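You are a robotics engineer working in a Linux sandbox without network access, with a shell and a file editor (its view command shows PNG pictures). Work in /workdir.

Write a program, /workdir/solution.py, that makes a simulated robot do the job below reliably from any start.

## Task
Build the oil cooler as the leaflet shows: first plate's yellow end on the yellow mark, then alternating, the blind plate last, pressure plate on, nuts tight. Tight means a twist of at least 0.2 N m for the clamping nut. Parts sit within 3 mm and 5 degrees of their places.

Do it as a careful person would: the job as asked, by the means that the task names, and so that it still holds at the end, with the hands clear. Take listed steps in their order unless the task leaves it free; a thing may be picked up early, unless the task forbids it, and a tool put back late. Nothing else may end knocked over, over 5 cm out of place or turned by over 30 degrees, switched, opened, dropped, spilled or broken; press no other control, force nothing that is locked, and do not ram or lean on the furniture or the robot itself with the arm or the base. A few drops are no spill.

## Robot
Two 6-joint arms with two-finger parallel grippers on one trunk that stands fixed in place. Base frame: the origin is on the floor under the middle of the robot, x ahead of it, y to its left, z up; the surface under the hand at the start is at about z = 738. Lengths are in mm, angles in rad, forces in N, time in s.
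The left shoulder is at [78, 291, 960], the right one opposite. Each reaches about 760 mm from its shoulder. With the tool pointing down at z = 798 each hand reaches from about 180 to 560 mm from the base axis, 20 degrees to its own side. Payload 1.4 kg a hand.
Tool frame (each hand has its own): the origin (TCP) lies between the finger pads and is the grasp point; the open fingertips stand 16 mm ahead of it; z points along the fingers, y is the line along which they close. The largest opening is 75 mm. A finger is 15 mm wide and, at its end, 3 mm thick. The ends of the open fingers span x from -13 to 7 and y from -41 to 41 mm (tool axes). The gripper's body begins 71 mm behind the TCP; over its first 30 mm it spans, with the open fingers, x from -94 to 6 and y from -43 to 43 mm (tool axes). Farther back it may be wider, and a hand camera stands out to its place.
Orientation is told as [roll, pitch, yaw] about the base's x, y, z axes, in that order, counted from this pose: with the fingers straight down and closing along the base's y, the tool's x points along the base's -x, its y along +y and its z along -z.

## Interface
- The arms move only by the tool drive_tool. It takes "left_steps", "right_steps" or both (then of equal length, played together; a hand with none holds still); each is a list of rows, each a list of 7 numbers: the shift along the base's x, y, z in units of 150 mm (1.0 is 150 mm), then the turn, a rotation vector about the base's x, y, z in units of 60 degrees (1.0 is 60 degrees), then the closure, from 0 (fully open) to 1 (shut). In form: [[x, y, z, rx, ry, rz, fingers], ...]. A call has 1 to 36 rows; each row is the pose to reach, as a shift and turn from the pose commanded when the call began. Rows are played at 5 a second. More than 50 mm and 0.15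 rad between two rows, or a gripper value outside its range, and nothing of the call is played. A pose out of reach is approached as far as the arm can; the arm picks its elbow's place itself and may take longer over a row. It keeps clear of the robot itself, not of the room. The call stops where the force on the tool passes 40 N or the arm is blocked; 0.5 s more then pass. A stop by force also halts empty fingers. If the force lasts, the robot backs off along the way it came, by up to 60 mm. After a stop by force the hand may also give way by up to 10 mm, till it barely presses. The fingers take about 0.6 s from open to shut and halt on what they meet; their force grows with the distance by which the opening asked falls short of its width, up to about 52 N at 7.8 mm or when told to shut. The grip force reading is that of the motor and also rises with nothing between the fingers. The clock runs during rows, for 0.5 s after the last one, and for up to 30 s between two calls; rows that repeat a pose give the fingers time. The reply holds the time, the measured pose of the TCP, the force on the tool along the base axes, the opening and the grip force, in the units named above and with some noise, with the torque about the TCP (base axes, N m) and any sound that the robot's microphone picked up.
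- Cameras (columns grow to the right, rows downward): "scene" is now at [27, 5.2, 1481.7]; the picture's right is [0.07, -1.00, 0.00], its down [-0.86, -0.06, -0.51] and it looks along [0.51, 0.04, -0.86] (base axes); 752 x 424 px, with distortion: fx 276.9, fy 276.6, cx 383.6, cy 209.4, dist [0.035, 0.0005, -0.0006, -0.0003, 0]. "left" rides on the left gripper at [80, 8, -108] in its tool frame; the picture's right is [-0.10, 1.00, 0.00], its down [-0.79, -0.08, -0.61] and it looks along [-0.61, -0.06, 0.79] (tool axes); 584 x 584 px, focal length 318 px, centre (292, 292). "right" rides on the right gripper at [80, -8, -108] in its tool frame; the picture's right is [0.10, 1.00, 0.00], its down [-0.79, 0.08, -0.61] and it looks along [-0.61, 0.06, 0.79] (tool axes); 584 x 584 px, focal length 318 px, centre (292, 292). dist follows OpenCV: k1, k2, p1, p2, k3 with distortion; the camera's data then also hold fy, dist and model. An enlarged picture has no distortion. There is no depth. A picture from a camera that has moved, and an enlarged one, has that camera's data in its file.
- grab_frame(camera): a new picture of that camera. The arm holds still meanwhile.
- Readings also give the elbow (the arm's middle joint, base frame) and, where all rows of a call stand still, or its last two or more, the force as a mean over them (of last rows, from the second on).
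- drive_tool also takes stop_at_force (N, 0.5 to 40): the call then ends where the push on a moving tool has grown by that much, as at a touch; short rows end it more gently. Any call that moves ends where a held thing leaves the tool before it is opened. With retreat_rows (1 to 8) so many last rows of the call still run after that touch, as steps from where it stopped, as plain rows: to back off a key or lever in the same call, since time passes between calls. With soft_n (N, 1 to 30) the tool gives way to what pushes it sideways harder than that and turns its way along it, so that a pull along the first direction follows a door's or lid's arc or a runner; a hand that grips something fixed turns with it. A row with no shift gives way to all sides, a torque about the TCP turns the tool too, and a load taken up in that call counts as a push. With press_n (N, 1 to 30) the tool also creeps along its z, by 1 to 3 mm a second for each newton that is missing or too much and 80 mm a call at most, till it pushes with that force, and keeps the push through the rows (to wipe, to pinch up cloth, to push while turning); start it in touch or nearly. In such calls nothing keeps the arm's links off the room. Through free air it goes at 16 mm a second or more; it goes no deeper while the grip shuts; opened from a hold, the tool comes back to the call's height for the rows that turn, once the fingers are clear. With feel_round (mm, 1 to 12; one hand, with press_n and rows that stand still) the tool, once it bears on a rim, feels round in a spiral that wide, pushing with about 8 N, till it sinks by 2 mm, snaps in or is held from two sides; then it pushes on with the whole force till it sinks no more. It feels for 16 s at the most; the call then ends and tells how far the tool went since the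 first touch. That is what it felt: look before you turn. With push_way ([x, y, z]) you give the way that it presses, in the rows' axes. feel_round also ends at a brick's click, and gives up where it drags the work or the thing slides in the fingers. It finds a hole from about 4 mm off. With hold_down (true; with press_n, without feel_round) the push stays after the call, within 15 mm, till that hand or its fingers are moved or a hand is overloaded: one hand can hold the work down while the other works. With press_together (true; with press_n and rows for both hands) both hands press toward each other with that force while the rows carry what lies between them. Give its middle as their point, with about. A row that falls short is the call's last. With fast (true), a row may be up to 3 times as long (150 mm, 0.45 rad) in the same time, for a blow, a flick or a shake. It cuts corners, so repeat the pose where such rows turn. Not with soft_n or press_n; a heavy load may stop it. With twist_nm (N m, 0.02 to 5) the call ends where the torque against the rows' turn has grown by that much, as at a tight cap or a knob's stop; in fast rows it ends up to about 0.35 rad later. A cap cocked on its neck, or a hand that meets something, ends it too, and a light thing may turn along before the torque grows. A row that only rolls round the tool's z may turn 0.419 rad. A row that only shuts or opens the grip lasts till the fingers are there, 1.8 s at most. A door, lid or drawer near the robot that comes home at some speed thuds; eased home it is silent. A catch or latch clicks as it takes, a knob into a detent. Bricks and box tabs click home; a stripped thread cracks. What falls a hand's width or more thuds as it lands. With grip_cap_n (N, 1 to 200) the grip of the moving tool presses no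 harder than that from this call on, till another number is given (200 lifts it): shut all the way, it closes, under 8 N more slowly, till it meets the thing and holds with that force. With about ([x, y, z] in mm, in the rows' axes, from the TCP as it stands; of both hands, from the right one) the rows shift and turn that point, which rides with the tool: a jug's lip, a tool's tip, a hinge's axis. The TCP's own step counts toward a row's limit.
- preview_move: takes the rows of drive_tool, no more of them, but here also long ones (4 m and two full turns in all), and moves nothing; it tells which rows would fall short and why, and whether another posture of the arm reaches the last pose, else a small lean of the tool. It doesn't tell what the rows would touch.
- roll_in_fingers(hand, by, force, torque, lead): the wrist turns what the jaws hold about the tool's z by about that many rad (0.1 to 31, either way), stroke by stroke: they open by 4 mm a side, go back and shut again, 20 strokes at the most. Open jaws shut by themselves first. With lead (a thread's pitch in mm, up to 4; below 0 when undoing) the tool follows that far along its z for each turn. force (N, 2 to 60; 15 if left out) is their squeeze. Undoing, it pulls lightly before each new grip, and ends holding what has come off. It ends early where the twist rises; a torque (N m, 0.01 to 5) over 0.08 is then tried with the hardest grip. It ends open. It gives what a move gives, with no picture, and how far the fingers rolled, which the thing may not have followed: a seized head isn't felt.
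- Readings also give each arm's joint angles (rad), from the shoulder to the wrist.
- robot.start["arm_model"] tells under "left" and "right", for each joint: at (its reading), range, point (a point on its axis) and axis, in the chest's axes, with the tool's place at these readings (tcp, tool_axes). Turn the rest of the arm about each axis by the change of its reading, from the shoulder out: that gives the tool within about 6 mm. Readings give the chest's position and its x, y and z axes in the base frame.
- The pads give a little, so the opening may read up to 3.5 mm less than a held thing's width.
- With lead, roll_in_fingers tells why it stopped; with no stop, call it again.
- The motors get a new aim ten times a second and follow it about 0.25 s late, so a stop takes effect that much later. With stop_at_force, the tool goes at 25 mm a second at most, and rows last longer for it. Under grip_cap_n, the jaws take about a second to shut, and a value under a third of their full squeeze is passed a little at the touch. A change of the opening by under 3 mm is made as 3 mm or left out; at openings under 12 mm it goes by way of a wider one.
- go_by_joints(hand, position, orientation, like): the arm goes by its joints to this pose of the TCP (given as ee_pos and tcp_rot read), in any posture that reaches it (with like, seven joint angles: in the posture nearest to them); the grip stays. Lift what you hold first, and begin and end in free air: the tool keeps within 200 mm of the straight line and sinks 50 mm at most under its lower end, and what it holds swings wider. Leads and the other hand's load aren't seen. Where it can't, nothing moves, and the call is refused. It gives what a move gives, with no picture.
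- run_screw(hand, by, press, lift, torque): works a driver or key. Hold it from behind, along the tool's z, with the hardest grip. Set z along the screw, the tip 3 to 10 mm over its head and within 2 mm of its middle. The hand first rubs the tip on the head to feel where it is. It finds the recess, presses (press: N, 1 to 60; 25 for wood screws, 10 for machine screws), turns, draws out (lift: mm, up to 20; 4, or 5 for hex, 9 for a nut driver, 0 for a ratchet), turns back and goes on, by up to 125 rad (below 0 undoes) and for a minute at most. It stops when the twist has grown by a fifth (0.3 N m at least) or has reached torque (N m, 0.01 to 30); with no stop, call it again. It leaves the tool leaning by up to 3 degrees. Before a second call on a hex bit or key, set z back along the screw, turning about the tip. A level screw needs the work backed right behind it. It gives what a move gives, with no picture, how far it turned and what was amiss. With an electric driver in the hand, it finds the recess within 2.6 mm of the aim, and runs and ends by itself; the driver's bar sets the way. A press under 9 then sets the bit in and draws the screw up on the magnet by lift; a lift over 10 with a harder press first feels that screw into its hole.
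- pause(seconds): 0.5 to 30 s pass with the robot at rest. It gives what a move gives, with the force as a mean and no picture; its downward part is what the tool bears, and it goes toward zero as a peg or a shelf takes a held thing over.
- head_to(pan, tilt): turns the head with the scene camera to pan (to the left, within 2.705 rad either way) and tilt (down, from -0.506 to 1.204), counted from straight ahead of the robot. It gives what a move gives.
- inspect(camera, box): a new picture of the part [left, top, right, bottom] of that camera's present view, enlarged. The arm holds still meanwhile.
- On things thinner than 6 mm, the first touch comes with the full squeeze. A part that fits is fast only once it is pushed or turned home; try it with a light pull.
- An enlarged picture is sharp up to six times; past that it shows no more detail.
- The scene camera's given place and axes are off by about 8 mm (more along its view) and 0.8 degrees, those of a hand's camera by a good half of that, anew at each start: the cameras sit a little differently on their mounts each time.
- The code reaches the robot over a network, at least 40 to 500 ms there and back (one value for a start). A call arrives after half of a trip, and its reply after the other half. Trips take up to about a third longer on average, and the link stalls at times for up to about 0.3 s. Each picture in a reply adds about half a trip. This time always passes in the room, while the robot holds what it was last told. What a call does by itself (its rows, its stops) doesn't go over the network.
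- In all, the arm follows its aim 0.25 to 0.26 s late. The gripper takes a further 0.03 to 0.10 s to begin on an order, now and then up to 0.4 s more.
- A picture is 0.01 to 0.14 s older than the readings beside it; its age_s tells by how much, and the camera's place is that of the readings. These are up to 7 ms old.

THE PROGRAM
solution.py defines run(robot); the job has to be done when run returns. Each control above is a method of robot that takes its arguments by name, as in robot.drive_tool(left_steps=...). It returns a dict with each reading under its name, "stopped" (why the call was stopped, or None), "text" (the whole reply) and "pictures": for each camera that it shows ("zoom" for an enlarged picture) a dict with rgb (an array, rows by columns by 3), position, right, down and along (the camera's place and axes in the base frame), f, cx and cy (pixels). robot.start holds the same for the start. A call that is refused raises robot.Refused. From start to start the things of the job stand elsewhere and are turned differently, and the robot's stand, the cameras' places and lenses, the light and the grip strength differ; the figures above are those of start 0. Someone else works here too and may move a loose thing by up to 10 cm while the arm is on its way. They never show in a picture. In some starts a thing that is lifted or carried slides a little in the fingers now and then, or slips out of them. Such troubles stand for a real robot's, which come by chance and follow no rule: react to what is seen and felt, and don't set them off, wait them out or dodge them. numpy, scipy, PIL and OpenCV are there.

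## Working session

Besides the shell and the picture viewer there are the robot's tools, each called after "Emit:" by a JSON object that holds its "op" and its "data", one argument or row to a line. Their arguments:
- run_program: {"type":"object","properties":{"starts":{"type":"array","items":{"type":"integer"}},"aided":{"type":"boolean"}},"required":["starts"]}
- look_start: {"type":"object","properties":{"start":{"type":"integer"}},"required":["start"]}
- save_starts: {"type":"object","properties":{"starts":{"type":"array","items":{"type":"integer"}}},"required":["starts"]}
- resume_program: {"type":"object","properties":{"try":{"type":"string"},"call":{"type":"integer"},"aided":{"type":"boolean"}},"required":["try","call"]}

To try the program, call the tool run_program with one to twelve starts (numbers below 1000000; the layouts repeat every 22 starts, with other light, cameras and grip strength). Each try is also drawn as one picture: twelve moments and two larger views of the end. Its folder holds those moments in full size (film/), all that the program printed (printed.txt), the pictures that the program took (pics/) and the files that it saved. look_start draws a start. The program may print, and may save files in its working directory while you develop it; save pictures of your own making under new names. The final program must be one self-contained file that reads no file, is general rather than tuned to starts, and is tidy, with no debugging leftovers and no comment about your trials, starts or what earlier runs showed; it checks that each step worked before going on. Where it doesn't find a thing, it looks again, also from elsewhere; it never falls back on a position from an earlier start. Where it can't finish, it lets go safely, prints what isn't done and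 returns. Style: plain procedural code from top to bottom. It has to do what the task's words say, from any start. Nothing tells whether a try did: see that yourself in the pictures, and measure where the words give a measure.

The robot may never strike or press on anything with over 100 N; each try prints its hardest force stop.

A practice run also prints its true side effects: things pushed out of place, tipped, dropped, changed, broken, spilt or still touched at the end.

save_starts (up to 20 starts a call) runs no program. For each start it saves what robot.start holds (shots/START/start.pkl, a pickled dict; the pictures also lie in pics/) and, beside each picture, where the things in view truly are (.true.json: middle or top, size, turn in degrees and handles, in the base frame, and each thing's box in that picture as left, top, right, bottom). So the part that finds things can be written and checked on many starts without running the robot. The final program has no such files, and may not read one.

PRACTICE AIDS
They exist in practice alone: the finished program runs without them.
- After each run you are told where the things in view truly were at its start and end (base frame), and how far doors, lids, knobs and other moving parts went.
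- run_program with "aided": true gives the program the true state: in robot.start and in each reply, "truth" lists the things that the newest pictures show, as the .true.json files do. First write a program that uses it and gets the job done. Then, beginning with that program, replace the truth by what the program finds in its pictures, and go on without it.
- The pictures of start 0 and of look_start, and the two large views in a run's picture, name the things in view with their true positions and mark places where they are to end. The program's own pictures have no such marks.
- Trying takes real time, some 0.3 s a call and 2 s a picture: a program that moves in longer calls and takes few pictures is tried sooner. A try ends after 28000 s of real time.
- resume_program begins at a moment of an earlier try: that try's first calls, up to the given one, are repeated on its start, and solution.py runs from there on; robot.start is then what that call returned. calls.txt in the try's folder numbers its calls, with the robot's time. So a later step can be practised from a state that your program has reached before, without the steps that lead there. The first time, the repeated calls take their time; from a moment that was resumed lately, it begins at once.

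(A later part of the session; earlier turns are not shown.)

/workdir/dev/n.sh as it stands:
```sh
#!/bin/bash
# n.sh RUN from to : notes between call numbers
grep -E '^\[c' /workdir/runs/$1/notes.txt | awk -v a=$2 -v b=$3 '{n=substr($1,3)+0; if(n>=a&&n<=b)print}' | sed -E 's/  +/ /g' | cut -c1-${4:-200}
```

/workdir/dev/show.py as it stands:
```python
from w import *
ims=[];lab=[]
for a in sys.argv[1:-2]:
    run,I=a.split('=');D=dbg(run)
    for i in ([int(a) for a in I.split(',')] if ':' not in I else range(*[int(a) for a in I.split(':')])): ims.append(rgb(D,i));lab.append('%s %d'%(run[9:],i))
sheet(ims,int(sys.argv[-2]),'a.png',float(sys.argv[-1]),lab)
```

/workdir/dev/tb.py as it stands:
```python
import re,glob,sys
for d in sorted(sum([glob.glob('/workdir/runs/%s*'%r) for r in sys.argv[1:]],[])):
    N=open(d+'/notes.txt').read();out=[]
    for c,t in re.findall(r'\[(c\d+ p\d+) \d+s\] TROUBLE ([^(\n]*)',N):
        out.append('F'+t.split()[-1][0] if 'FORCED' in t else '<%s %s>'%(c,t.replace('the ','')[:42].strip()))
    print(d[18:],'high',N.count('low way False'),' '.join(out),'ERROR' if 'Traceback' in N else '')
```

Emit:
{"op": "run_program", "data": {
  "starts": [40,50,11,13,56,63,15,69,54,51],
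  "aided": true
}}

```text
start 40: the program ran to its end; ended at 1292 s after 928 calls; force stops 0; side effects: none; picture: runs/036_start40/film.png
truly, at the start (base frame, mm): channel plate middle [398.0, 329.0, 763.0], turned -89.0 degrees; channel plate middle [486.0, 331.0, 763.0], turned -89.0 degrees; channel plate middle [574.0, 333.0, 763.0], turned -89.0 degrees; channel plate middle [662.0, 335.0, 763.0], turned -89.0 degrees; channel plate middle [372.0, -127.0, 763.0], turned -99.0 degrees; channel plate middle [459.0, -140.0, 763.0], turned -99.0 degrees; channel plate middle [546.0, -153.0, 763.0], turned -99.0 degrees; channel plate middle [633.0, -166.0, 763.0], turned -99.0 degrees; blind plate middle [657.0, 114.0, 763.0], turned -98.0 degrees; pressure plate middle [411.0, 101.0, 764.0], turned -87.0 degrees; clamping nut middle [383.0, 485.0, 755.0], turned -74.0 degrees; clamping nut middle [516.0, 467.0, 755.0], turned 13.0 degrees; clamping nut middle [385.0, -294.0, 755.0], turned -126.0 degrees; clamping nut middle [533.0, -303.0, 755.0], turned -110.0 degrees; drive shaft middle [458.0, -435.0, 833.0], turned -93.0 degrees; distance tube middle [461.0, -377.0, 829.0], turned -93.0 degrees
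truly, at the end (base frame, mm): channel plate middle [541.0, 98.0, 805.0], turned 87.0 degrees; channel plate middle [541.0, 100.0, 801.0], turned -93.0 degrees; channel plate middle [540.0, 99.0, 813.0], turned 87.0 degrees; channel plate middle [540.0, 99.0, 809.0], turned -93.0 degrees; channel plate middle [540.0, 100.0, 816.0], turned -93.0 degrees; channel plate middle [541.0, 99.0, 820.0], turned 87.0 degrees; channel plate middle [542.0, 99.0, 824.0], turned -93.0 degrees; pressure plate middle [541.0, 99.0, 851.0], turned -93.0 degrees; clamping nut middle [576.0, 45.0, 858.0], turned -107.0 degrees; clamping nut middle [507.0, 152.0, 858.0], turned 165.0 degrees; clamping nut middle [502.0, 49.0, 858.0], turned -51.0 degrees; clamping nut middle [581.0, 149.0, 858.0], turned -86.0 degrees; filter candle middle [423.0, -573.0, 818.0], turned -93.0 degrees; retaining cap middle [357.0, -518.0, 754.0], turned -93.0 degrees; bronze bush middle [344.0, -648.0, 761.0], turned -93.0 degrees; filter candle middle [420.0, -629.0, 818.0], turned -93.0 degrees
Looking again: FORCED DROP plate.
Looking again: the plate has left the fingers.
Looking again: the left arm was stopped: stopped in row 3 (left hand): the held thing left the tool; the commanded pose is now the measured one.
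Looking again: FORCED DROP plate.
Looking again: FORCED DROP plate.
Looking again: FORCED DROP cover.
Looking again: FORCED DROP nut.
Looking again: FORCED DROP nut.
Looking again: FORCED DROP nut.
Looking again: FORCED DROP nut.
Looking again: the nut is not where it was.

start 50: the program ran to its end; ended at 1187 s after 844 calls; force stops 0; side effects: none; picture: runs/036_start50/film.png
truly, at the start (base frame, mm): channel plate middle [356.0, 295.0, 756.0], turned -87.0 degrees; channel plate middle [444.0, 300.0, 756.0], turned -87.0 degrees; channel plate middle [532.0, 304.0, 756.0], turned -87.0 degrees; channel plate middle [620.0, 309.0, 756.0], turned -87.0 degrees; channel plate middle [388.0, -201.0, 756.0], turned -82.0 degrees; channel plate middle [475.0, -189.0, 756.0], turned -82.0 degrees; channel plate middle [562.0, -178.0, 756.0], turned -82.0 degrees; channel plate middle [649.0, -166.0, 756.0], turned -82.0 degrees; blind plate middle [647.0, 70.0, 756.0], turned -96.0 degrees; pressure plate middle [381.0, 42.0, 757.0], turned -86.0 degrees; clamping nut middle [409.0, 437.0, 748.0], turned -80.0 degrees; clamping nut middle [525.0, 436.0, 748.0], turned -77.0 degrees; clamping nut middle [491.0, -353.0, 748.0], turned -70.0 degrees; clamping nut middle [631.0, -357.0, 748.0], turned -163.0 degrees; distance tube middle [489.0, -435.0, 823.0], turned -88.0 degrees; drive shaft middle [491.0, -493.0, 827.0], turned -88.0 degrees
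truly, at the end (base frame, mm): channel plate middle [533.0, 45.0, 802.0], turned -88.0 degrees; channel plate middle [533.0, 46.0, 798.0], turned 92.0 degrees; channel plate middle [532.0, 46.0, 794.0], turned -88.0 degrees; channel plate middle [532.0, 46.0, 818.0], turned -88.0 degrees; channel plate middle [533.0, 45.0, 810.0], turned -88.0 degrees; channel plate middle [532.0, 45.0, 806.0], turned 92.0 degrees; channel plate middle [532.0, 46.0, 814.0], turned 92.0 degrees; pressure plate middle [532.0, 46.0, 845.0], turned -88.0 degrees; clamping nut middle [493.0, 96.0, 852.0], turned -121.0 degrees; clamping nut middle [567.0, 99.0, 852.0], turned -121.0 degrees; clamping nut middle [570.0, -5.0, 852.0], turned -41.0 degrees; clamping nut middle [496.0, -8.0, 852.0], turned -132.0 degrees; retaining cap middle [397.0, -584.0, 748.0], turned -88.0 degrees; distance tube middle [493.0, -551.0, 823.0], turned -88.0 degrees; filter candle middle [467.0, -634.0, 812.0], turned -88.0 degrees; drive shaft middle [491.0, -493.0, 827.0], turned -88.0 degrees
Looking again: FORCED DROP plate.
Looking again: FORCED DROP plate.
Looking again: FORCED DROP plate.
Looking again: the left arm was stopped: stopped in row 5 (left hand): the held thing left the tool; the commanded pose is now the measured one.
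Looking again: the left arm was stopped: stopped in row 7 (left hand): the held thing left the tool; the commanded pose is now the measured one.
Looking again: the left arm was stopped: stopped in row 4 (left hand): the held thing left the tool; the commanded pose is now the measured one.
Looking again: FORCED DROP cover.
Looking again: FORCED DROP nut.
Looking again: FORCED DROP nut.
Looking again: FORCED DROP nut.
Looking again: FORCED DROP nut.

start 11: the program ran to its end; ended at 1247 s after 749 calls; force stops 0; side effects: pc nut was dropped, not set down; pc press was dropped, not set down; pc nut was dropped, not set down; picture: runs/036_start11/film.png
truly, at the start (base frame, mm): channel plate middle [367.0, 207.0, 762.0], turned -89.0 degrees; channel plate middle [455.0, 209.0, 762.0], turned -89.0 degrees; channel plate middle [543.0, 210.0, 762.0], turned -89.0 degrees; channel plate middle [631.0, 212.0, 762.0], turned -89.0 degrees; channel plate middle [350.0, -260.0, 762.0], turned -85.0 degrees; channel plate middle [438.0, -252.0, 762.0], turned -85.0 degrees; channel plate middle [525.0, -244.0, 762.0], turned -85.0 degrees; channel plate middle [613.0, -236.0, 762.0], turned -85.0 degrees; blind plate middle [626.0, -9.0, 762.0], turned -94.0 degrees; pressure plate middle [371.0, -30.0, 763.0], turned -87.0 degrees; clamping nut middle [443.0, 350.0, 754.0], turned -2.0 degrees; clamping nut middle [584.0, 371.0, 754.0], turned -75.0 degrees; clamping nut middle [389.0, -396.0, 754.0], turned -75.0 degrees; plate rest middle [482.0, -248.0, 753.0], turned -85.0 degrees; distance tube middle [453.0, -491.0, 828.0], turned -90.0 degrees; scrap tray middle [552.0, 583.0, 761.0], turned -90.0 degrees
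truly, at the end (base frame, mm): channel plate middle [511.0, -12.0, 819.0], turned 90.0 degrees; channel plate middle [513.0, -12.0, 815.0], turned -90.0 degrees; channel plate middle [511.0, -13.0, 807.0], turned -90.0 degrees; channel plate middle [513.0, -12.0, 811.0], turned 90.0 degrees; channel plate middle [513.0, -12.0, 804.0], turned 90.0 degrees; channel plate middle [512.0, -11.0, 800.0], turned -90.0 degrees; channel plate middle [511.0, -13.0, 823.0], turned -90.0 degrees; pressure plate middle [512.0, -11.0, 850.0], turned -90.0 degrees; clamping nut middle [549.0, 40.0, 857.0], turned -32.0 degrees; clamping nut middle [475.0, 40.0, 857.0], turned -106.0 degrees; clamping nut middle [475.0, -64.0, 857.0], turned -30.0 degrees; clamping nut middle [549.0, -64.0, 857.0], turned -16.0 degrees; distance tube middle [453.0, -491.0, 828.0], turned -90.0 degrees; retaining cap middle [356.0, -636.0, 753.0], turned -90.0 degrees; drive shaft middle [453.0, -549.0, 832.0], turned -90.0 degrees; distance tube middle [453.0, -607.0, 828.0], turned -90.0 degrees
Looking again: FORCED DROP plate.
Looking again: FORCED DROP plate.
Looking again: FORCED DROP plate.
Looking again: FORCED DROP cover.
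Looking again: FORCED DROP nut.
Looking again: FORCED DROP nut.
Looking again: FORCED DROP nut.
Looking again: FORCED DROP nut.

start 13: the program ran to its end; ended at 1161 s after 789 calls; force stops 0; side effects: none; picture: runs/036_start13/film.png
truly, at the start (base frame, mm): channel plate middle [364.0, 284.0, 752.0], turned -87.0 degrees; channel plate middle [452.0, 290.0, 752.0], turned -87.0 degrees; channel plate middle [540.0, 295.0, 752.0], turned -87.0 degrees; channel plate middle [628.0, 300.0, 752.0], turned -87.0 degrees; channel plate middle [339.0, -192.0, 752.0], turned -83.0 degrees; channel plate middle [427.0, -181.0, 752.0], turned -83.0 degrees; channel plate middle [514.0, -171.0, 752.0], turned -83.0 degrees; channel plate middle [601.0, -161.0, 752.0], turned -83.0 degrees; blind plate middle [637.0, 84.0, 752.0], turned -87.0 degrees; pressure plate middle [357.0, 59.0, 753.0], turned -90.0 degrees; clamping nut middle [372.0, 455.0, 744.0], turned -64.0 degrees; clamping nut middle [555.0, 449.0, 744.0], turned -64.0 degrees; clamping nut middle [438.0, -324.0, 744.0], turned -84.0 degrees; clamping nut middle [537.0, -325.0, 744.0], turned 18.0 degrees; distance tube middle [434.0, -409.0, 818.0], turned -91.0 degrees; drive shaft middle [433.0, -467.0, 822.0], turned -91.0 degrees
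truly, at the end (base frame, mm): channel plate middle [496.0, 69.0, 798.0], turned -91.0 degrees; channel plate middle [496.0, 68.0, 790.0], turned -91.0 degrees; channel plate middle [496.0, 68.0, 794.0], turned 89.0 degrees; channel plate middle [496.0, 68.0, 805.0], turned -91.0 degrees; channel plate middle [497.0, 70.0, 809.0], turned 89.0 degrees; pressure plate middle [497.0, 69.0, 840.0], turned -91.0 degrees; clamping nut middle [534.0, 121.0, 847.0], turned -110.0 degrees; clamping nut middle [532.0, 17.0, 847.0], turned -109.0 degrees; clamping nut middle [460.0, 121.0, 847.0], turned -9.0 degrees; clamping nut middle [458.0, 17.0, 847.0], turned 150.0 degrees; filter candle middle [404.0, -607.0, 807.0], turned -91.0 degrees; retaining cap middle [335.0, -554.0, 743.0], turned -91.0 degrees; distance tube middle [433.0, -525.0, 818.0], turned -91.0 degrees; drive shaft middle [433.0, -467.0, 822.0], turned -91.0 degrees; filter candle middle [403.0, -663.0, 807.0], turned -91.0 degrees; bronze bush middle [328.0, -684.0, 750.0], turned -91.0 degrees
Looking again: the left arm was stopped: stopped in row 4 (left hand): the held thing left the tool; the commanded pose is now the measured one.
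Looking again: FORCED DROP plate.
Looking again: FORCED DROP plate.
Looking again: FORCED DROP nut.
Looking again: FORCED DROP nut.
Looking again: FORCED DROP nut.
Looking again: the right arm was stopped: stopped in row 12 (right hand): the held thing left the tool; the commanded pose is now the measured one.
Looking again: the nut is not where it was.
Looking again: FORCED DROP nut.

start 56: the program ran to its end; ended at 1196 s after 844 calls; force stops 0; side effects: none; picture: runs/036_start56/film.png
truly, at the start (base frame, mm): channel plate middle [351.0, 294.0, 754.0], turned -86.0 degrees; channel plate middle [439.0, 300.0, 754.0], turned -86.0 degrees; channel plate middle [527.0, 306.0, 754.0], turned -86.0 degrees; channel plate middle [615.0, 312.0, 754.0], turned -86.0 degrees; channel plate middle [390.0, -173.0, 754.0], turned -94.0 degrees; channel plate middle [478.0, -180.0, 754.0], turned -94.0 degrees; channel plate middle [566.0, -187.0, 754.0], turned -94.0 degrees; channel plate middle [653.0, -193.0, 754.0], turned -94.0 degrees; blind plate middle [644.0, 65.0, 754.0], turned -82.0 degrees; pressure plate middle [377.0, 53.0, 755.0], turned -91.0 degrees; clamping nut middle [445.0, 446.0, 746.0], turned 69.0 degrees; clamping nut middle [546.0, 462.0, 746.0], turned -102.0 degrees; clamping nut middle [412.0, -314.0, 746.0], turned 178.0 degrees; clamping nut middle [682.0, -325.0, 746.0], turned -97.0 degrees; distance tube middle [481.0, -414.0, 820.0], turned -88.0 degrees; drive shaft middle [483.0, -472.0, 824.0], turned -88.0 degrees
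truly, at the end (base frame, mm): channel plate middle [526.0, 66.0, 799.0], turned -88.0 degrees; channel plate middle [525.0, 66.0, 795.0], turned 92.0 degrees; channel plate middle [526.0, 66.0, 792.0], turned -88.0 degrees; channel plate middle [525.0, 66.0, 815.0], turned -89.0 degrees; channel plate middle [525.0, 66.0, 803.0], turned 92.0 degrees; channel plate middle [526.0, 67.0, 807.0], turned -88.0 degrees; channel plate middle [524.0, 66.0, 811.0], turned 91.0 degrees; pressure plate middle [525.0, 66.0, 842.0], turned -88.0 degrees; clamping nut middle [563.0, 16.0, 849.0], turned 24.0 degrees; clamping nut middle [561.0, 120.0, 849.0], turned -129.0 degrees; clamping nut middle [487.0, 118.0, 849.0], turned 180.0 degrees; clamping nut middle [489.0, 14.0, 849.0], turned 149.0 degrees; retaining cap middle [389.0, -562.0, 745.0], turned -88.0 degrees; filter candle middle [459.0, -612.0, 809.0], turned -88.0 degrees; distance tube middle [485.0, -530.0, 820.0], turned -88.0 degrees; drive shaft middle [483.0, -472.0, 824.0], turned -88.0 degrees
Looking again: FORCED DROP plate.
Looking again: FORCED DROP cover.
Looking again: FORCED DROP nut.
Looking again: the nut is not where it was.
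Looking again: FORCED DROP nut.
Looking again: FORCED DROP nut.
Looking again: FORCED DROP nut.
Looking again: the nut is not where it was.

start 63: the program ran to its end; ended at 945 s after 630 calls; force stops 0; side effects: none; picture: runs/036_start63/film.png
truly, at the start (base frame, mm): channel plate middle [410.0, 390.0, 761.0], turned -100.0 degrees; channel plate middle [497.0, 375.0, 761.0], turned -100.0 degrees; channel plate middle [584.0, 360.0, 761.0], turned -100.0 degrees; channel plate middle [671.0, 346.0, 761.0], turned -100.0 degrees; channel plate middle [338.0, -91.0, 761.0], turned -98.0 degrees; channel plate middle [425.0, -103.0, 761.0], turned -98.0 degrees; channel plate middle [513.0, -115.0, 761.0], turned -98.0 degrees; channel plate middle [600.0, -126.0, 761.0], turned -98.0 degrees; blind plate middle [646.0, 139.0, 761.0], turned -96.0 degrees; pressure plate middle [387.0, 136.0, 762.0], turned -102.0 degrees; clamping nut middle [535.0, 505.0, 753.0], turned -28.0 degrees; clamping nut middle [636.0, 490.0, 753.0], turned -84.0 degrees; clamping nut middle [346.0, -263.0, 753.0], turned -65.0 degrees; clamping nut middle [522.0, -263.0, 753.0], turned -109.0 degrees; distance tube middle [404.0, -478.0, 827.0], turned -96.0 degrees; drive shaft middle [410.0, -420.0, 831.0], turned -96.0 degrees
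truly, at the end (base frame, mm): channel plate middle [526.0, 108.0, 810.0], turned 84.0 degrees; channel plate middle [525.0, 107.0, 803.0], turned 84.0 degrees; channel plate middle [525.0, 107.0, 814.0], turned -96.0 degrees; channel plate middle [526.0, 107.0, 806.0], turned -96.0 degrees; channel plate middle [526.0, 108.0, 799.0], turned -96.0 degrees; channel plate middle [526.0, 107.0, 818.0], turned 84.0 degrees; channel plate middle [526.0, 107.0, 822.0], turned -96.0 degrees; pressure plate middle [525.0, 108.0, 849.0], turned -96.0 degrees; clamping nut middle [556.0, 52.0, 856.0], turned -80.0 degrees; clamping nut middle [568.0, 155.0, 856.0], turned -124.0 degrees; clamping nut middle [494.0, 163.0, 856.0], turned -26.0 degrees; clamping nut middle [483.0, 60.0, 856.0], turned -68.0 degrees; filter candle middle [367.0, -556.0, 816.0], turned -96.0 degrees; filter candle middle [361.0, -612.0, 816.0], turned -96.0 degrees; bronze bush middle [284.0, -626.0, 759.0], turned -96.0 degrees; retaining cap middle [304.0, -497.0, 752.0], turned -96.0 degrees
Looking again: FORCED DROP nut.
Looking again: FORCED DROP nut.
Looking again: FORCED DROP nut.
Looking again: FORCED DROP nut.

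start 15: the program ran to its end; ended at 1644 s after 991 calls; force stops 0; side effects: none; picture: runs/036_start15/film.png
truly, at the start (base frame, mm): channel plate middle [353.0, 291.0, 746.0], turned -92.0 degrees; channel plate middle [441.0, 288.0, 746.0], turned -92.0 degrees; channel plate middle [529.0, 286.0, 746.0], turned -92.0 degrees; channel plate middle [617.0, 283.0, 746.0], turned -92.0 degrees; channel plate middle [333.0, -206.0, 746.0], turned -90.0 degrees; channel plate middle [421.0, -206.0, 746.0], turned -90.0 degrees; channel plate middle [509.0, -206.0, 746.0], turned -90.0 degrees; channel plate middle [597.0, -206.0, 746.0], turned -90.0 degrees; blind plate middle [614.0, 73.0, 746.0], turned -83.0 degrees; pressure plate middle [361.0, 65.0, 747.0], turned -89.0 degrees; clamping nut middle [359.0, 418.0, 738.0], turned -73.0 degrees; clamping nut middle [524.0, 415.0, 738.0], turned -101.0 degrees; clamping nut middle [449.0, -363.0, 738.0], turned -108.0 degrees; plate rest middle [465.0, -206.0, 737.0], turned -90.0 degrees; plate rest middle [485.0, 287.0, 737.0], turned -92.0 degrees; distance tube middle [424.0, -433.0, 812.0], turned -92.0 degrees
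truly, at the end (base frame, mm): channel plate middle [495.0, 44.0, 792.0], turned -92.0 degrees; channel plate middle [496.0, 43.0, 788.0], turned 88.0 degrees; channel plate middle [494.0, 43.0, 784.0], turned -92.0 degrees; channel plate middle [494.0, 45.0, 804.0], turned 88.0 degrees; channel plate middle [495.0, 44.0, 800.0], turned -91.0 degrees; channel plate middle [494.0, 44.0, 796.0], turned 88.0 degrees; channel plate middle [494.0, 45.0, 808.0], turned -92.0 degrees; pressure plate middle [495.0, 43.0, 834.0], turned -92.0 degrees; clamping nut middle [533.0, 95.0, 841.0], turned -104.0 degrees; clamping nut middle [530.0, -9.0, 841.0], turned -147.0 degrees; clamping nut middle [456.0, -7.0, 841.0], turned 144.0 degrees; clamping nut middle [459.0, 97.0, 841.0], turned -14.0 degrees; distance tube middle [421.0, -549.0, 812.0], turned -92.0 degrees; filter candle middle [391.0, -631.0, 802.0], turned -92.0 degrees; retaining cap middle [323.0, -577.0, 738.0], turned -92.0 degrees; drive shaft middle [423.0, -491.0, 817.0], turned -92.0 degrees
Looking again: the right arm was stopped: stopped in row 4 (right hand): the held thing left the tool; the commanded pose is now the measured one.
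Looking again: the plate is not seen in the fingers.
Looking again: FORCED DROP plate.
Looking again: FORCED DROP nut.
Looking again: FORCED DROP nut.
Looking again: FORCED DROP nut.
Looking again: FORCED DROP nut.
Looking again: no nut was found that a hand can get at.
Looking again: no nut was found that a hand can get at.
Looking again: the right arm was stopped: stopped in row 4 (right hand): the held thing left the tool; the commanded pose is now the measured one.

start 69: the program ran to its end; ended at 1835 s after 925 calls; force stops 0; side effects: none; picture: runs/036_start69/film.png
truly, at the start (base frame, mm): channel plate middle [303.0, 372.0, 755.0], turned -85.0 degrees; channel plate middle [391.0, 380.0, 755.0], turned -85.0 degrees; channel plate middle [479.0, 387.0, 755.0], turned -85.0 degrees; channel plate middle [567.0, 394.0, 755.0], turned -85.0 degrees; channel plate middle [354.0, -138.0, 755.0], turned -85.0 degrees; channel plate middle [442.0, -130.0, 755.0], turned -85.0 degrees; channel plate middle [529.0, -122.0, 755.0], turned -85.0 degrees; channel plate middle [617.0, -114.0, 755.0], turned -85.0 degrees; blind plate middle [592.0, 168.0, 755.0], turned -84.0 degrees; pressure plate middle [340.0, 140.0, 756.0], turned -86.0 degrees; clamping nut middle [390.0, 506.0, 747.0], turned -86.0 degrees; clamping nut middle [531.0, 533.0, 747.0], turned -83.0 degrees; clamping nut middle [551.0, -292.0, 747.0], turned -116.0 degrees; clamping nut middle [648.0, -261.0, 747.0], turned -104.0 degrees; distance tube middle [487.0, -349.0, 821.0], turned -84.0 degrees; drive shaft middle [494.0, -407.0, 825.0], turned -84.0 degrees
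truly, at the end (base frame, mm): channel plate middle [492.0, 133.0, 804.0], turned 96.0 degrees; channel plate middle [490.0, 133.0, 796.0], turned 96.0 degrees; channel plate middle [492.0, 133.0, 792.0], turned -84.0 degrees; channel plate middle [492.0, 133.0, 800.0], turned -84.0 degrees; channel plate middle [491.0, 132.0, 808.0], turned -84.0 degrees; pressure plate middle [492.0, 134.0, 843.0], turned -84.0 degrees; clamping nut middle [534.0, 86.0, 850.0], turned -138.0 degrees; clamping nut middle [522.0, 189.0, 850.0], turned -121.0 degrees; clamping nut middle [449.0, 181.0, 850.0], turned -50.0 degrees; clamping nut middle [602.0, -287.0, 752.0], turned -57.0 degrees; retaining cap middle [407.0, -505.0, 746.0], turned -84.0 degrees; filter candle middle [481.0, -549.0, 810.0], turned -84.0 degrees; bronze bush middle [415.0, -635.0, 753.0], turned -84.0 degrees; filter candle middle [487.0, -604.0, 810.0], turned -84.0 degrees; distance tube middle [500.0, -464.0, 821.0], turned -84.0 degrees; drive shaft middle [494.0, -407.0, 825.0], turned -84.0 degrees
Looking again: FORCED DROP plate.
Looking again: FORCED DROP plate.
Looking again: the left arm was stopped: stopped in row 5 (left hand): the held thing left the tool; the commanded pose is now the measured one.
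Looking again: FORCED DROP nut.
Looking again: FORCED DROP nut.
Looking again: FORCED DROP nut.
Looking again: no nut was found that a hand can get at.
Looking again: no nut was found that a hand can get at.
Looking again: no nut was found that a hand can get at.
Looking again: no nut was found that a hand can get at.
Looking again: no nut was found that a hand can get at.
Looking again: no nut was found that a hand can get at.
Looking again: no nut was found that a hand can get at.
Looking again: no nut was found that a hand can get at.
Looking again: no nut was found that a hand can get at.
Looking again: no nut was found that a hand can get at.
Stopped: the step failed ten times. Not done: nut 4, tightening the nuts.

start 54: the program ran to its end; ended at 1478 s after 783 calls; force stops 0; side effects: none; picture: runs/036_start54/film.png
truly, at the start (base frame, mm): channel plate middle [364.0, 341.0, 751.0], turned -83.0 degrees; channel plate middle [451.0, 353.0, 751.0], turned -83.0 degrees; channel plate middle [538.0, 364.0, 751.0], turned -83.0 degrees; channel plate middle [626.0, 375.0, 751.0], turned -83.0 degrees; channel plate middle [380.0, -140.0, 751.0], turned -84.0 degrees; channel plate middle [467.0, -130.0, 751.0], turned -84.0 degrees; channel plate middle [555.0, -120.0, 751.0], turned -84.0 degrees; channel plate middle [642.0, -111.0, 751.0], turned -84.0 degrees; blind plate middle [642.0, 105.0, 751.0], turned -93.0 degrees; pressure plate middle [371.0, 96.0, 752.0], turned -87.0 degrees; clamping nut middle [422.0, 499.0, 743.0], turned -106.0 degrees; clamping nut middle [489.0, 495.0, 743.0], turned -73.0 degrees; clamping nut middle [464.0, -293.0, 743.0], turned -151.0 degrees; clamping nut middle [529.0, -262.0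, 743.0], turned -81.0 degrees; drive shaft middle [501.0, -408.0, 822.0], turned -85.0 degrees; distance tube middle [496.0, -351.0, 817.0], turned -85.0 degrees
truly, at the end (base frame, mm): channel plate middle [515.0, 131.0, 797.0], turned -85.0 degrees; channel plate middle [514.0, 131.0, 789.0], turned -85.0 degrees; channel plate middle [515.0, 130.0, 793.0], turned 95.0 degrees; channel plate middle [514.0, 130.0, 801.0], turned 95.0 degrees; pressure plate middle [514.0, 131.0, 839.0], turned -85.0 degrees; clamping nut middle [547.0, 186.0, 846.0], turned -145.0 degrees; clamping nut middle [556.0, 83.0, 846.0], turned -141.0 degrees; clamping nut middle [473.0, 180.0, 846.0], turned -71.0 degrees; clamping nut middle [482.0, 77.0, 846.0], turned 139.0 degrees; retaining cap middle [412.0, -504.0, 743.0], turned -85.0 degrees; bronze bush middle [416.0, -634.0, 750.0], turned -85.0 degrees; filter candle middle [485.0, -550.0, 807.0], turned -85.0 degrees; filter candle middle [489.0, -606.0, 807.0], turned -85.0 degrees; distance tube middle [506.0, -466.0, 817.0], turned -85.0 degrees; drive shaft middle [501.0, -408.0, 822.0], turned -85.0 degrees; distance tube middle [496.0, -351.0, 817.0], turned -85.0 degrees
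Looking again: FORCED DROP plate.
Looking again: FORCED DROP plate.
Looking again: FORCED DROP cover.
Looking again: FORCED DROP nut.
Looking again: FORCED DROP nut.
Looking again: FORCED DROP nut.
Looking again: FORCED DROP nut.

start 51: the program ran to its end; ended at 1226 s after 752 calls; force stops 0; side effects: none; picture: runs/036_start51/film.png
truly, at the start (base frame, mm): channel plate middle [370.0, 253.0, 747.0], turned -87.0 degrees; channel plate middle [458.0, 258.0, 747.0], turned -87.0 degrees; channel plate middle [546.0, 263.0, 747.0], turned -87.0 degrees; channel plate middle [634.0, 268.0, 747.0], turned -87.0 degrees; channel plate middle [420.0, -246.0, 747.0], turned -86.0 degrees; channel plate middle [507.0, -239.0, 747.0], turned -86.0 degrees; channel plate middle [595.0, -233.0, 747.0], turned -86.0 degrees; channel plate middle [683.0, -226.0, 747.0], turned -86.0 degrees; blind plate middle [658.0, 39.0, 747.0], turned -96.0 degrees; pressure plate middle [405.0, 13.0, 748.0], turned -85.0 degrees; clamping nut middle [343.0, 383.0, 739.0], turned -111.0 degrees; clamping nut middle [511.0, 400.0, 739.0], turned -83.0 degrees; clamping nut middle [410.0, -378.0, 739.0], turned -118.0 degrees; clamping nut middle [465.0, -396.0, 739.0], turned -114.0 degrees; plate rest middle [551.0, -236.0, 738.0], turned -86.0 degrees; plate rest middle [502.0, 261.0, 738.0], turned -87.0 degrees
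truly, at the end (base frame, mm): channel plate middle [538.0, 2.0, 801.0], turned -87.0 degrees; channel plate middle [537.0, 2.0, 793.0], turned -87.0 degrees; channel plate middle [537.0, 2.0, 785.0], turned -87.0 degrees; channel plate middle [538.0, 2.0, 809.0], turned -87.0 degrees; channel plate middle [537.0, 3.0, 797.0], turned 93.0 degrees; channel plate middle [537.0, 3.0, 789.0], turned 93.0 degrees; channel plate middle [538.0, 3.0, 805.0], turned 93.0 degrees; pressure plate middle [537.0, 2.0, 835.0], turned -87.0 degrees; clamping nut middle [497.0, 52.0, 842.0], turned -153.0 degrees; clamping nut middle [571.0, 56.0, 842.0], turned -117.0 degrees; clamping nut middle [577.0, -47.0, 842.0], turned -41.0 degrees; clamping nut middle [503.0, -51.0, 842.0], turned -82.0 degrees; retaining cap middle [418.0, -630.0, 739.0], turned -87.0 degrees; distance tube middle [507.0, -479.0, 813.0], turned -87.0 degrees; drive shaft middle [510.0, -537.0, 818.0], turned -87.0 degrees; distance tube middle [513.0, -595.0, 813.0], turned -87.0 degrees
Looking again: FORCED DROP plate.
Looking again: FORCED DROP plate.
Looking again: FORCED DROP plate.
Looking again: FORCED DROP cover.
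Looking again: FORCED DROP nut.
Looking again: FORCED DROP nut.
Looking again: FORCED DROP nut.
Looking again: FORCED DROP nut.
```

```bash
cd /workdir/dev && python tb.py 036; python m.py 036 | grep -v TROUBLE | cut -c1-230; grep -c MOVED ../runs/036*/notes.txt | tr '\n' ' '
```

```text
start11 high 0 Fp Fp Fp Fc Fn Fn Fn Fn 
start13 high 1 <c123 p58 left arm was stopped: stopped in row 4> Fp Fp Fn Fn Fn <c628 p238 right arm was stopped: stopped in row 12> <c680 p260 nut is not where it was> Fn 
start15 high 5 <c210 p82 right arm was stopped: stopped in row 4> <c240 p99 plate is not seen in fingers> Fp Fn Fn Fn Fn <c743 p275 no nut was found that a hand can get at> <c772 p297 no nut was found that a hand can get at> <c856 p347 right arm was stopped: stopped in row 4> 
start40 high 2 Fp <c191 p86 plate has left fingers> <c224 p103 left arm was stopped: stopped in row 3> Fp Fp Fc Fn Fn Fn Fn <c887 p338 nut is not where it was> 
start50 high 0 Fp Fp Fp <c434 p160 left arm was stopped: stopped in row 5> <c491 p179 left arm was stopped: stopped in row 7> <c522 p193 left arm was stopped: stopped in row 4> Fc Fn Fn Fn Fn 
start51 high 0 Fp Fp Fp Fc Fn Fn Fn Fn 
start54 high 5 Fp Fp Fc Fn Fn Fn Fn 
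start56 high 5 Fp Fc Fn <c577 p201 nut is not where it was> Fn Fn Fn <c740 p274 nut is not where it was> 
start63 high 0 Fn Fn Fn Fn 
start69 high 1 Fp Fp <c289 p120 left arm was stopped: stopped in row 5> Fn Fn Fn <c680 p261 no nut was found that a hand can get at> <c707 p281 no nut was found that a hand can get at> <c734 p301 no nut was found that a hand can get at> <c761 p321 no nut was found that a hand can get at> <c788 p341 no nut was found that a hand can get at> <c815 p361 no nut was found that a hand can get at> <c842 p381 no nut was found that a hand can get at> <c869 p401 no nut was found that a hand can get at> <c896 p421 no nut was found that a hand can get at> <c923 p441 no nut was found that a hand can get at> 
== 036_start11 ['[c749 p282 1348s] END 1246.00'] hovers 10 nut at 8 plans 25 downs 24 lying 52 gaps 4 sounds 6
   base 0.73(p208) 0.74(p160) 0.75(p232) | lying 0.84(p49) 0.86(p65) | held 0.78(p186) 0.79(p52) | seated 0.16(p142) | view 0.81(p22) | fingers 0.93(p13)
   base off [4.2 1.7 1.9 0.7 0.6 0.5] seat off [1.5 1.5 1.7 5.4 1.2 1.2] on pins moved [0.3, 0.5, 0.1, 0.2, 0.2, 0.2, 0.1, 1.5, 0.3, 0.9]
== 036_start13 ['[c789 p323 1571s] END 1161.10'] hovers 10 nut at 8 plans 26 downs 26 lying 53 gaps 4 sounds 3
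   base 0.78(p84) 0.78(p124) 0.80(p100) | lying 0.74(p259) 0.75(p302) | held 0.74(p129) 0.78(p79) | seated 0.32(p142) | view 0.81(p20) | fingers 0.89(p5)
   base off [3.1 1.9 3.  0.6 2.  0.6] seat off [1.4 2.2 1.5 4.8 1.4 1.3] on pins moved [0.2, 0.5, 0.6, 0.3, 0.1, 0.2, 1.0, 1.6, 0.5, 1.1]
== 036_start15 ['[c991 p415 2175s] END 1644.00'] hovers 10 nut at 8 plans 29 downs 31 lying 60 gaps 4 sounds 3
   base 0.78(p71) 0.78(p79) 0.79(p63) | lying 0.73(p364) 0.77(p362) | held 0.60(p99) 0.80(p98) | seated 0.26(p153) | view 0.81(p6) | fingers 0.92(p15)
   base off [4.6 3.2 2.  0.5 1.4 0.5] seat off [1.4 1.  2.4 5.2 0.5 0.5] on pins moved [0.1, 0.1, 0.1, 0.2, 0.2, 0.1, 0.2, 0.4, 0.1, 0.6]
== 036_start40 ['[c928 p359 1698s] END 1291.50'] hovers 10 nut at 8 plans 30 downs 31 lying 65 gaps 4 sounds 6
   base 0.75(p357) 0.76(p238) 0.76(p337) | lying 0.61(p314) 0.73(p313) | held 0.77(p316) 0.78(p184) | seated 0.06(p58) | view 0.85(p6) | fingers 0.93(p13)
   base off [2.  2.4 1.5 0.8 0.7 0.4] seat off [2.6 1.9 1.2 5.6 1.8 0.5] on pins moved [0.2, 1.7, 0.3, 0.3, 0.2, 0.3, 0.1, 0.3, 0.2, 0.1]
== 036_start50 ['[c844 p328 1422s] END 1187.00'] hovers 10 nut at 8 plans 29 downs 30 lying 60 gaps 4 sounds 5
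   base 0.74(p56) 0.76(p278) 0.77(p176) | lying 0.80(p92) 0.82(p58) | held 0.69(p93) 0.76(p233) | seated 0.23(p145) | view 0.83(p12) | fingers 0.91(p13)
   base off [1.7 7.8 8.6 1.5 0.5 0.4] seat off [1.7 3.  2.3 0.8 0.9 0.5] on pins moved [0.3, 0.5, 0.4, 0.2, 0.2, 0.3, 0.2, 0.4, 0.2, 0.4]
== 036_start51 ['[c752 p292 1404s] END 1225.50'] hovers 10 nut at 8 plans 26 downs 26 lying 52 gaps 4 sounds 5
   base 0.72(p55) 0.73(p75) 0.73(p242) | lying 0.78(p93) 0.80(p110) | held 0.77(p50) 0.77(p86) | seated 0.10(p190) | view 0.77(p12) | fingers 0.85(p13)
   base off [2.8 1.6 1.5 0.6 0.5 0.3] seat off [1.4 1.4 3.6 0.4 1.2 0.4] on pins moved [0.1, 0.5, 0.3, 0.6, 0.2, 0.7, 0.3, 0.9, 0.3, 0.4]
== 036_start54 ['[c783 p317 1703s] END 1476.80'] hovers 10 nut at 8 plans 29 downs 29 lying 58 gaps 4 sounds 5
   base 0.81(p47) 0.81(p67) 0.83(p75) | lying 0.68(p255) 0.72(p267) | held 0.80(p71) 0.80(p108) | seated 0.25(p176) | view 0.77(p22) | fingers 0.86(p13)
   base off [2.9 3.  4.5 1.  1.  0.5] seat off [1.9 2.4 1.8 5.7 0.6 0.3] on pins moved [0.2, 0.8, 0.1, 0.1, 0.1, 0.2, 0.1, 0.2, 0.1, 0.3]
== 036_start56 ['[c844 p330 1567s] END 1196.30'] hovers 10 nut at 8 plans 30 downs 28 lying 60 gaps 4 sounds 1
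   base 0.75(p258) 0.75(p272) 0.77(p96) | lying 0.66(p273) 0.76(p284) | held 0.75(p174) 0.77(p172) | seated 0.05(p58) | view 0.83(p16) | fingers 0.90(p5)
   base off [3.1 3.4 1.7 0.7 0.8 0.5] seat off [1.4 1.  1.6 0.8 0.7 0.2] on pins moved [0.2, 0.2, 0.1, 0.2, 0.3, 0.1, 0.1, 0.3, 0.2, 0.1]
== 036_start63 ['[c630 p229 1043s] END 944.30'] hovers 10 nut at 8 plans 22 downs 22 lying 45 gaps 4 sounds 1
   base 0.73(p227) 0.75(p55) 0.77(p205) | lying 0.81(p130) 0.83(p92) | held 0.75(p133) 0.76(p93) | seated 0.82(p62) | view 0.75(p16) | fingers 0.92(p13)
   base off [3.6 1.7 1.6 0.6 0.4 0.4] seat off [0.8 0.8 0.7 0.8 0.3 0.5] on pins moved [0.2, 0.1, 0.5, 0.2, 0.1, 0.1, 0.3, 0.6, 0.2, 0.1]
== 036_start69 ['[c925 p442 2554s] END 1835.00'] hovers 10 nut at 6 plans 23 downs 23 lying 46 gaps 3 sounds 2
   base 0.78(p223) 0.81(p91) 0.81(p161) | lying 0.86(p163) 0.89(p111) | held 0.83(p166) 0.84(p114) | seated 0.06(p58) | view 0.81(p17) | fingers 0.91(p5)
   base off [3.5 2.8 1.4 0.8 0.6 0.5] seat off [1.4 1.  1.8 0.5 1.9 0.4] on pins moved [0.2, 0.1, 0.1, 0.1, 0.2, 0.2, 0.3, 0.1, 0.1, 0.2]
../runs/036_start11/notes.txt:1 ../runs/036_start13/notes.txt:0 ../runs/036_start15/notes.txt:1 ../runs/036_start40/notes.txt:0 ../runs/036_start50/notes.txt:0 ../runs/036_start51/notes.txt:0 ../runs/036_start54/notes.txt:0 ../runs/036_start56/notes.txt:0 ../runs/036_start63/notes.txt:0 ../runs/036_start69/notes.txt:0 
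```

```bash
cd /workdir/dev && grep -n "TRUE\|SURVEY\|sighting" ../runs/036_start69/notes.txt | tail -8 | cut -c1-330; grep "SURVEY" ../runs/036_start69/notes.txt | cut -c1-12,40-250| tail -16 | head -8; python show.py 036_start69=260,263,266,267 2 0.7; grep "\] base" ../runs/036_start50/notes.txt | grep "8\.6\|7\.[78]"
```

```text
593:[c918 p436 2488s] sighting [441.85  72.43 835.1 ] [433.19  63.65 852.96  -2.6   43.88  20.04] 0.39
594:[c919 p437 2491s] sighting [427.12 207.64 835.1 ] [419.25 207.61 852.78   3.54  46.23  19.63] 0.37
595:[c920 p438 2495s] sighting [515.   210.07 739.1 ] [ 515.31  210.1   757.63    8.15   26.19 -105.85] 0.52
596:[c921 p439 2498s] sighting [595.   219.07 739.1 ] [ 601.63  219.25  756.93   -3.09   45.66 -145.43] 0.54
597:[c922 p440 2502s] sighting [608.    99.07 739.1 ] [ 614.2    99.91  756.93    3.14   17.64 -121.35] 0.44
598:[c923 p441 2505s] sighting [728.   149.07 739.1 ] [732.31 141.48 756.93  -0.38  45.65   2.65] 0.84
599:[c923 p441 2505s] SURVEY ((plate, ()), (cover, ()), (nut, (([732.31 141.48 756.93  -0.38  45.65   2.65], False)))) ((52.00, 37.00), (52.00, -37.00), (-52.00, -37.00))
600:[c923 p441 2505s] TRUE (((534.00, 86.00, 850.00), -138.00, 0), ((522.00, 189.00, 850.00), -121.00, 0), ((449.00, 181.00, 850.00), -50.00, 0), ((602.00, -287.00, 752.00), -57.00, 90)) ()
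[c60 p37 20396 -130.09  755.55   -0.02   -0.05   95.13], False), ([302.93 371.84 754.77  -0.06   0.1   94.54], False), ([390.46 378.69 754.95  -0.07   0.09  94.53], False), ([ 527.49 -122.34  755.56   -0.07   -0.06   95.12]
[c96 p57 27391 -130.1   755.62   -0.01   -0.04   95.12], False), ([302.96 371.84 754.71  -0.04   0.08  94.54], False), ([390.45 378.68 754.95  -0.07   0.1   94.53], False), ([ 527.53 -122.37  755.5    -0.06   -0.05   95.12]
[c234 p106 42.38 -131.42  755.4    -0.02   -0.04   94.96], False), ([ 527.68 -122.33  755.32   -0.07   -0.04   95.12], False), ([565.72 392.77 754.92  -0.08   0.06  94.52], False), ([ 615.41 -114.72  755.09   -0.08   -0.06 
[c302 p130 57.71 -122.3   755.25   -0.07   -0.03   95.11], False), ([569.39 393.02 754.8   -0.09   0.07  92.96], False), ([ 615.38 -114.71  755.1    -0.08   -0.06   95.17], False), ([591.57 167.9  754.14  -0.04   0.04  95.7
[c536 p199 8cover, ()), (nut, (([ 550.58 -292.35  754.33    0.14    0.15   -0.01], False), ([392.1  506.91 754.22  -0.17   0.19   0.01], False), ([530.65 532.11 754.93  -0.21   0.19  -0.  ], False), ([ 646.49 -261.09  755.0
[c589 p222 9cover, ()), (nut, (([ 550.59 -292.36  754.32    0.12    0.15   -0.01], False), ([531.65 533.61 755.    -0.19   0.22  -0.  ], False), ([ 646.49 -261.09  755.09   -0.01    0.16    0.01], False)))) ((-52.00, -37.00
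[c653 p251 1(cover, ()), (nut, (([ 550.57 -292.35  754.35    0.13    0.12   -0.01], False), ([732.32 141.49 756.91  -0.39  45.65   2.58], False)))) ((52.00, -37.00), (-52.00, -37.00))
[c707 p281 1(cover, ()), (nut, (([732.3  141.44 756.94  -0.28  45.64   2.82], False)))) ((52.00, 37.00), (52.00, -37.00), (-52.00, -37.00))
[c62 p38 225s] base [ 1.66  7.84 -8.56  1.53 -0.23 -0.29] 0.87
```

View /workdir/dev/a.png

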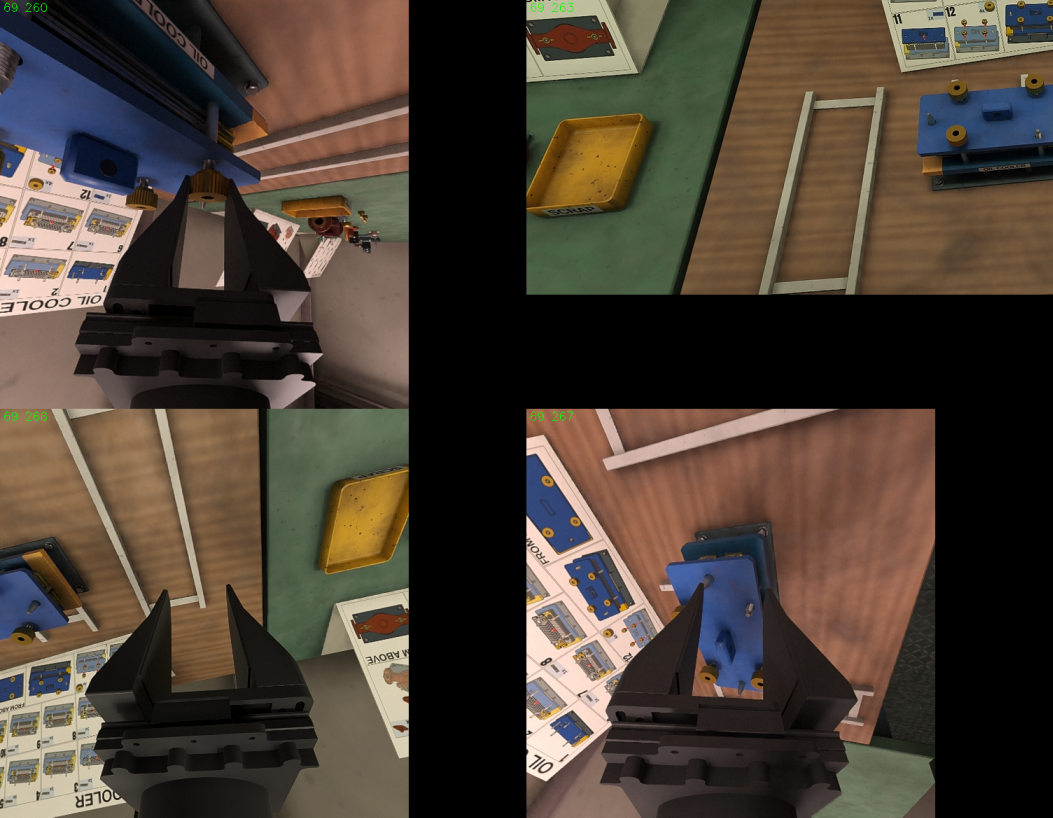

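```bash
cd /workdir/dev && ./n.sh 036_start50 58 70 200; ./n.sh 036_start15 200 245 220; python show.py 036_start50=38,39 036_start15=82,97,98,99 3 0.7
```

```text
[c58 p35 219s] sighting [337. 360.15 740.91] [326.78 364.73 753.26 151.85 86.25 -25.75] 0.55
[c59 p36 221s] sighting [ 491. -353.85 740.91] [ 491.71 -354.03 755.87 0.04 0.01 0. ] 0.97
[c60 p37 222s] sighting [ 630. -356.85 740.91] [ 631.48 -357.82 755.91 0.08 0.16 0.01] 0.97
[c60 p37 222s] SURVEY ((plate, (([354.33 294.41 756.83 -0.04 0.08 93.03], False), ([ 386.59 -201.52 757.36 0.02 -0.03 97.88], False), ([ 473.57 -189.44 757.47 0.02 -0.05 97.92], False), ([442.18 299.1
[c60 p37 222s] TRUE (((409.00, 437.00, 748.00), -80.00, 0), ((525.00, 436.00, 748.00), -77.00, 0), ((491.00, -353.00, 748.00), -70.00, 0), ((631.00, -357.00, 748.00), -163.00, 0)) ()
[c60 p37 222s] CHECKPOINT 1
[c60 p37 222s] PLAN plate [0. 0. 2.] [530. 303.84 756.65 -0.13 0.06 93.05] left [ 5.48 -0. 6.06 180. 31. -0. ] 
[c62 p38 225s] base [ 1.66 7.84 -8.56 1.53 -0.23 -0.29] 0.87
[c64 p39 227s] base [-1.14 0.64 -0.01 0.07 0.39 -0.16] 0.86
[c69 p40 230s] base [-0.37 0.55 -0.68 0.18 0.38 -0.05] 0.81
[c201 p80 407s] lying plate [ 0.02 4.2 -1.17 0.46 0.54 0.05] 0.96
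[c203 p81 408s] lying plate [-0.2 0.27 -0.41 0.35 0.14 0.03] 0.91
[c206 p81 410s] down [0.72 1.5 0.37] 5.81
[c207 p81 412s] shut 57.00 58.00
[c209 p82 415s] held plate [ 0.83 0.51 -0.27 0.67 -0.03 0.2 ] 0.82 57.00
[c210 p82 416s] STOPPED right time_s: 309.3
[c210 p82 416s] TROUBLE the right arm was stopped: stopped in row 4 (right hand): the held thing left the tool; the commanded pose is now the measured one (((495.00, 44.00, 792.00), -92.00, 0), ((496.00, 43.00, 788.00), 
[c217 p86 435s] sighting [ 582. -137.21 730.84] [ 591.61 -132.86 743.15 -121.81 87.7 -38.38] 0.46
[c218 p87 439s] sighting [ 319. -139.21 730.84] [ 323.64 -140.35 748.47 1.1 41.94 -0.78] 0.48
[c219 p88 440s] sighting [354. 415.79 730.84] [355.04 417.06 745.53 -0.09 0.11 -0. ] 0.99
[c220 p89 441s] sighting [518. 414.79 730.84] [519.15 415.39 745.82 -0.18 0.13 -0. ] 0.98
[c221 p90 444s] sighting [599. 350.79 730.84] [612.42 355.56 743.47 100.95 82.33 103.69] 0.55
[c222 p91 446s] sighting [ 450. -363.21 730.84] [ 451.08 -363.52 745.72 0.06 0.04 -0. ] 0.96
[c223 p92 446s] sighting [ 549. -362.21 730.84] [ 549.85 -362.31 745.85 -0.01 0.12 -0. ] 0.97
[c223 p92 446s] SURVEY ((plate, (([ 336.24 -205.53 747.26 0. -0.01 92.71], False), ([611.83 73.68 746.03 -0.13 0.04 97.73], True), ([ 596.35 -204.65 747.31 -0.13 -0.08 90.5 ], False), ([612.06 284.05 746.47 -0.12 0.05 88
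[c223 p92 446s] TRUE (((359.00, 418.00, 738.00), -73.00, 0), ((524.00, 415.00, 738.00), -101.00, 0), ((449.00, -363.00, 738.00), -108.00, 0), ((548.00, -362.00, 738.00), -58.00, 0)) ()
[c224 p93 449s] base [ 0.01 0.28 0.42 0.02 -0.1 0.05] 0.84
[c224 p93 449s] SEATED? [ 0.47 -1.01 -2.25 -0.13 -0.19 0.01] 0.48 0.82 (((495.00, 44.00, 800.00), -92.00, 0))
[c224 p93 449s] PLAN plate [ 0. 0. 22.] [ 336.24 -205.53 747.26 0. -0.01 92.71] right [ 3.27 -0. 6.9 180. 20. -0. ] 
[c226 p94 453s] base [ 1.86 -0.98 0.08 0.14 -0.42 0.18] 0.80
[c228 p95 455s] base [ 0.75 -1.54 -0. 0.06 -0.47 0.02] 0.80
[c230 p96 460s] lying plate [ 0.03 3.88 -1.77 0.48 0.57 0. ] 0.95
[c233 p97 462s] lying plate [ 0.42 -0.09 0.66 0.25 0.12 0.07] 0.93
[c235 p97 463s] down [1.61 0.57 0.1 ] 14.05
[c236 p97 465s] shut 56.80 58.00
[c238 p98 468s] held plate [ 0.42 1.72 -0.86 0.97 -0.08 0.08] 0.80 56.80
[c240 p99 478s] held plate [ 4.74 0.11 0.19 -0.93 1.58 0.23] 0.60 56.80
[c240 p99 478s] TROUBLE the plate is not seen in the fingers (((495.00, 44.00, 792.00), -92.00, 0), ((496.00, 43.00, 788.00), 88.00, 0), ((494.00, 43.00, 784.00), -92.00, 0), ((617.00, 283.00, 746.00), -92.00, 0), ((495.
[c241 p99 480s] low way False
[c243 p100 489s] held plate [-0.1 0.03 0.04 -0.05 -0.02 0.55] 0.84 56.80
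```

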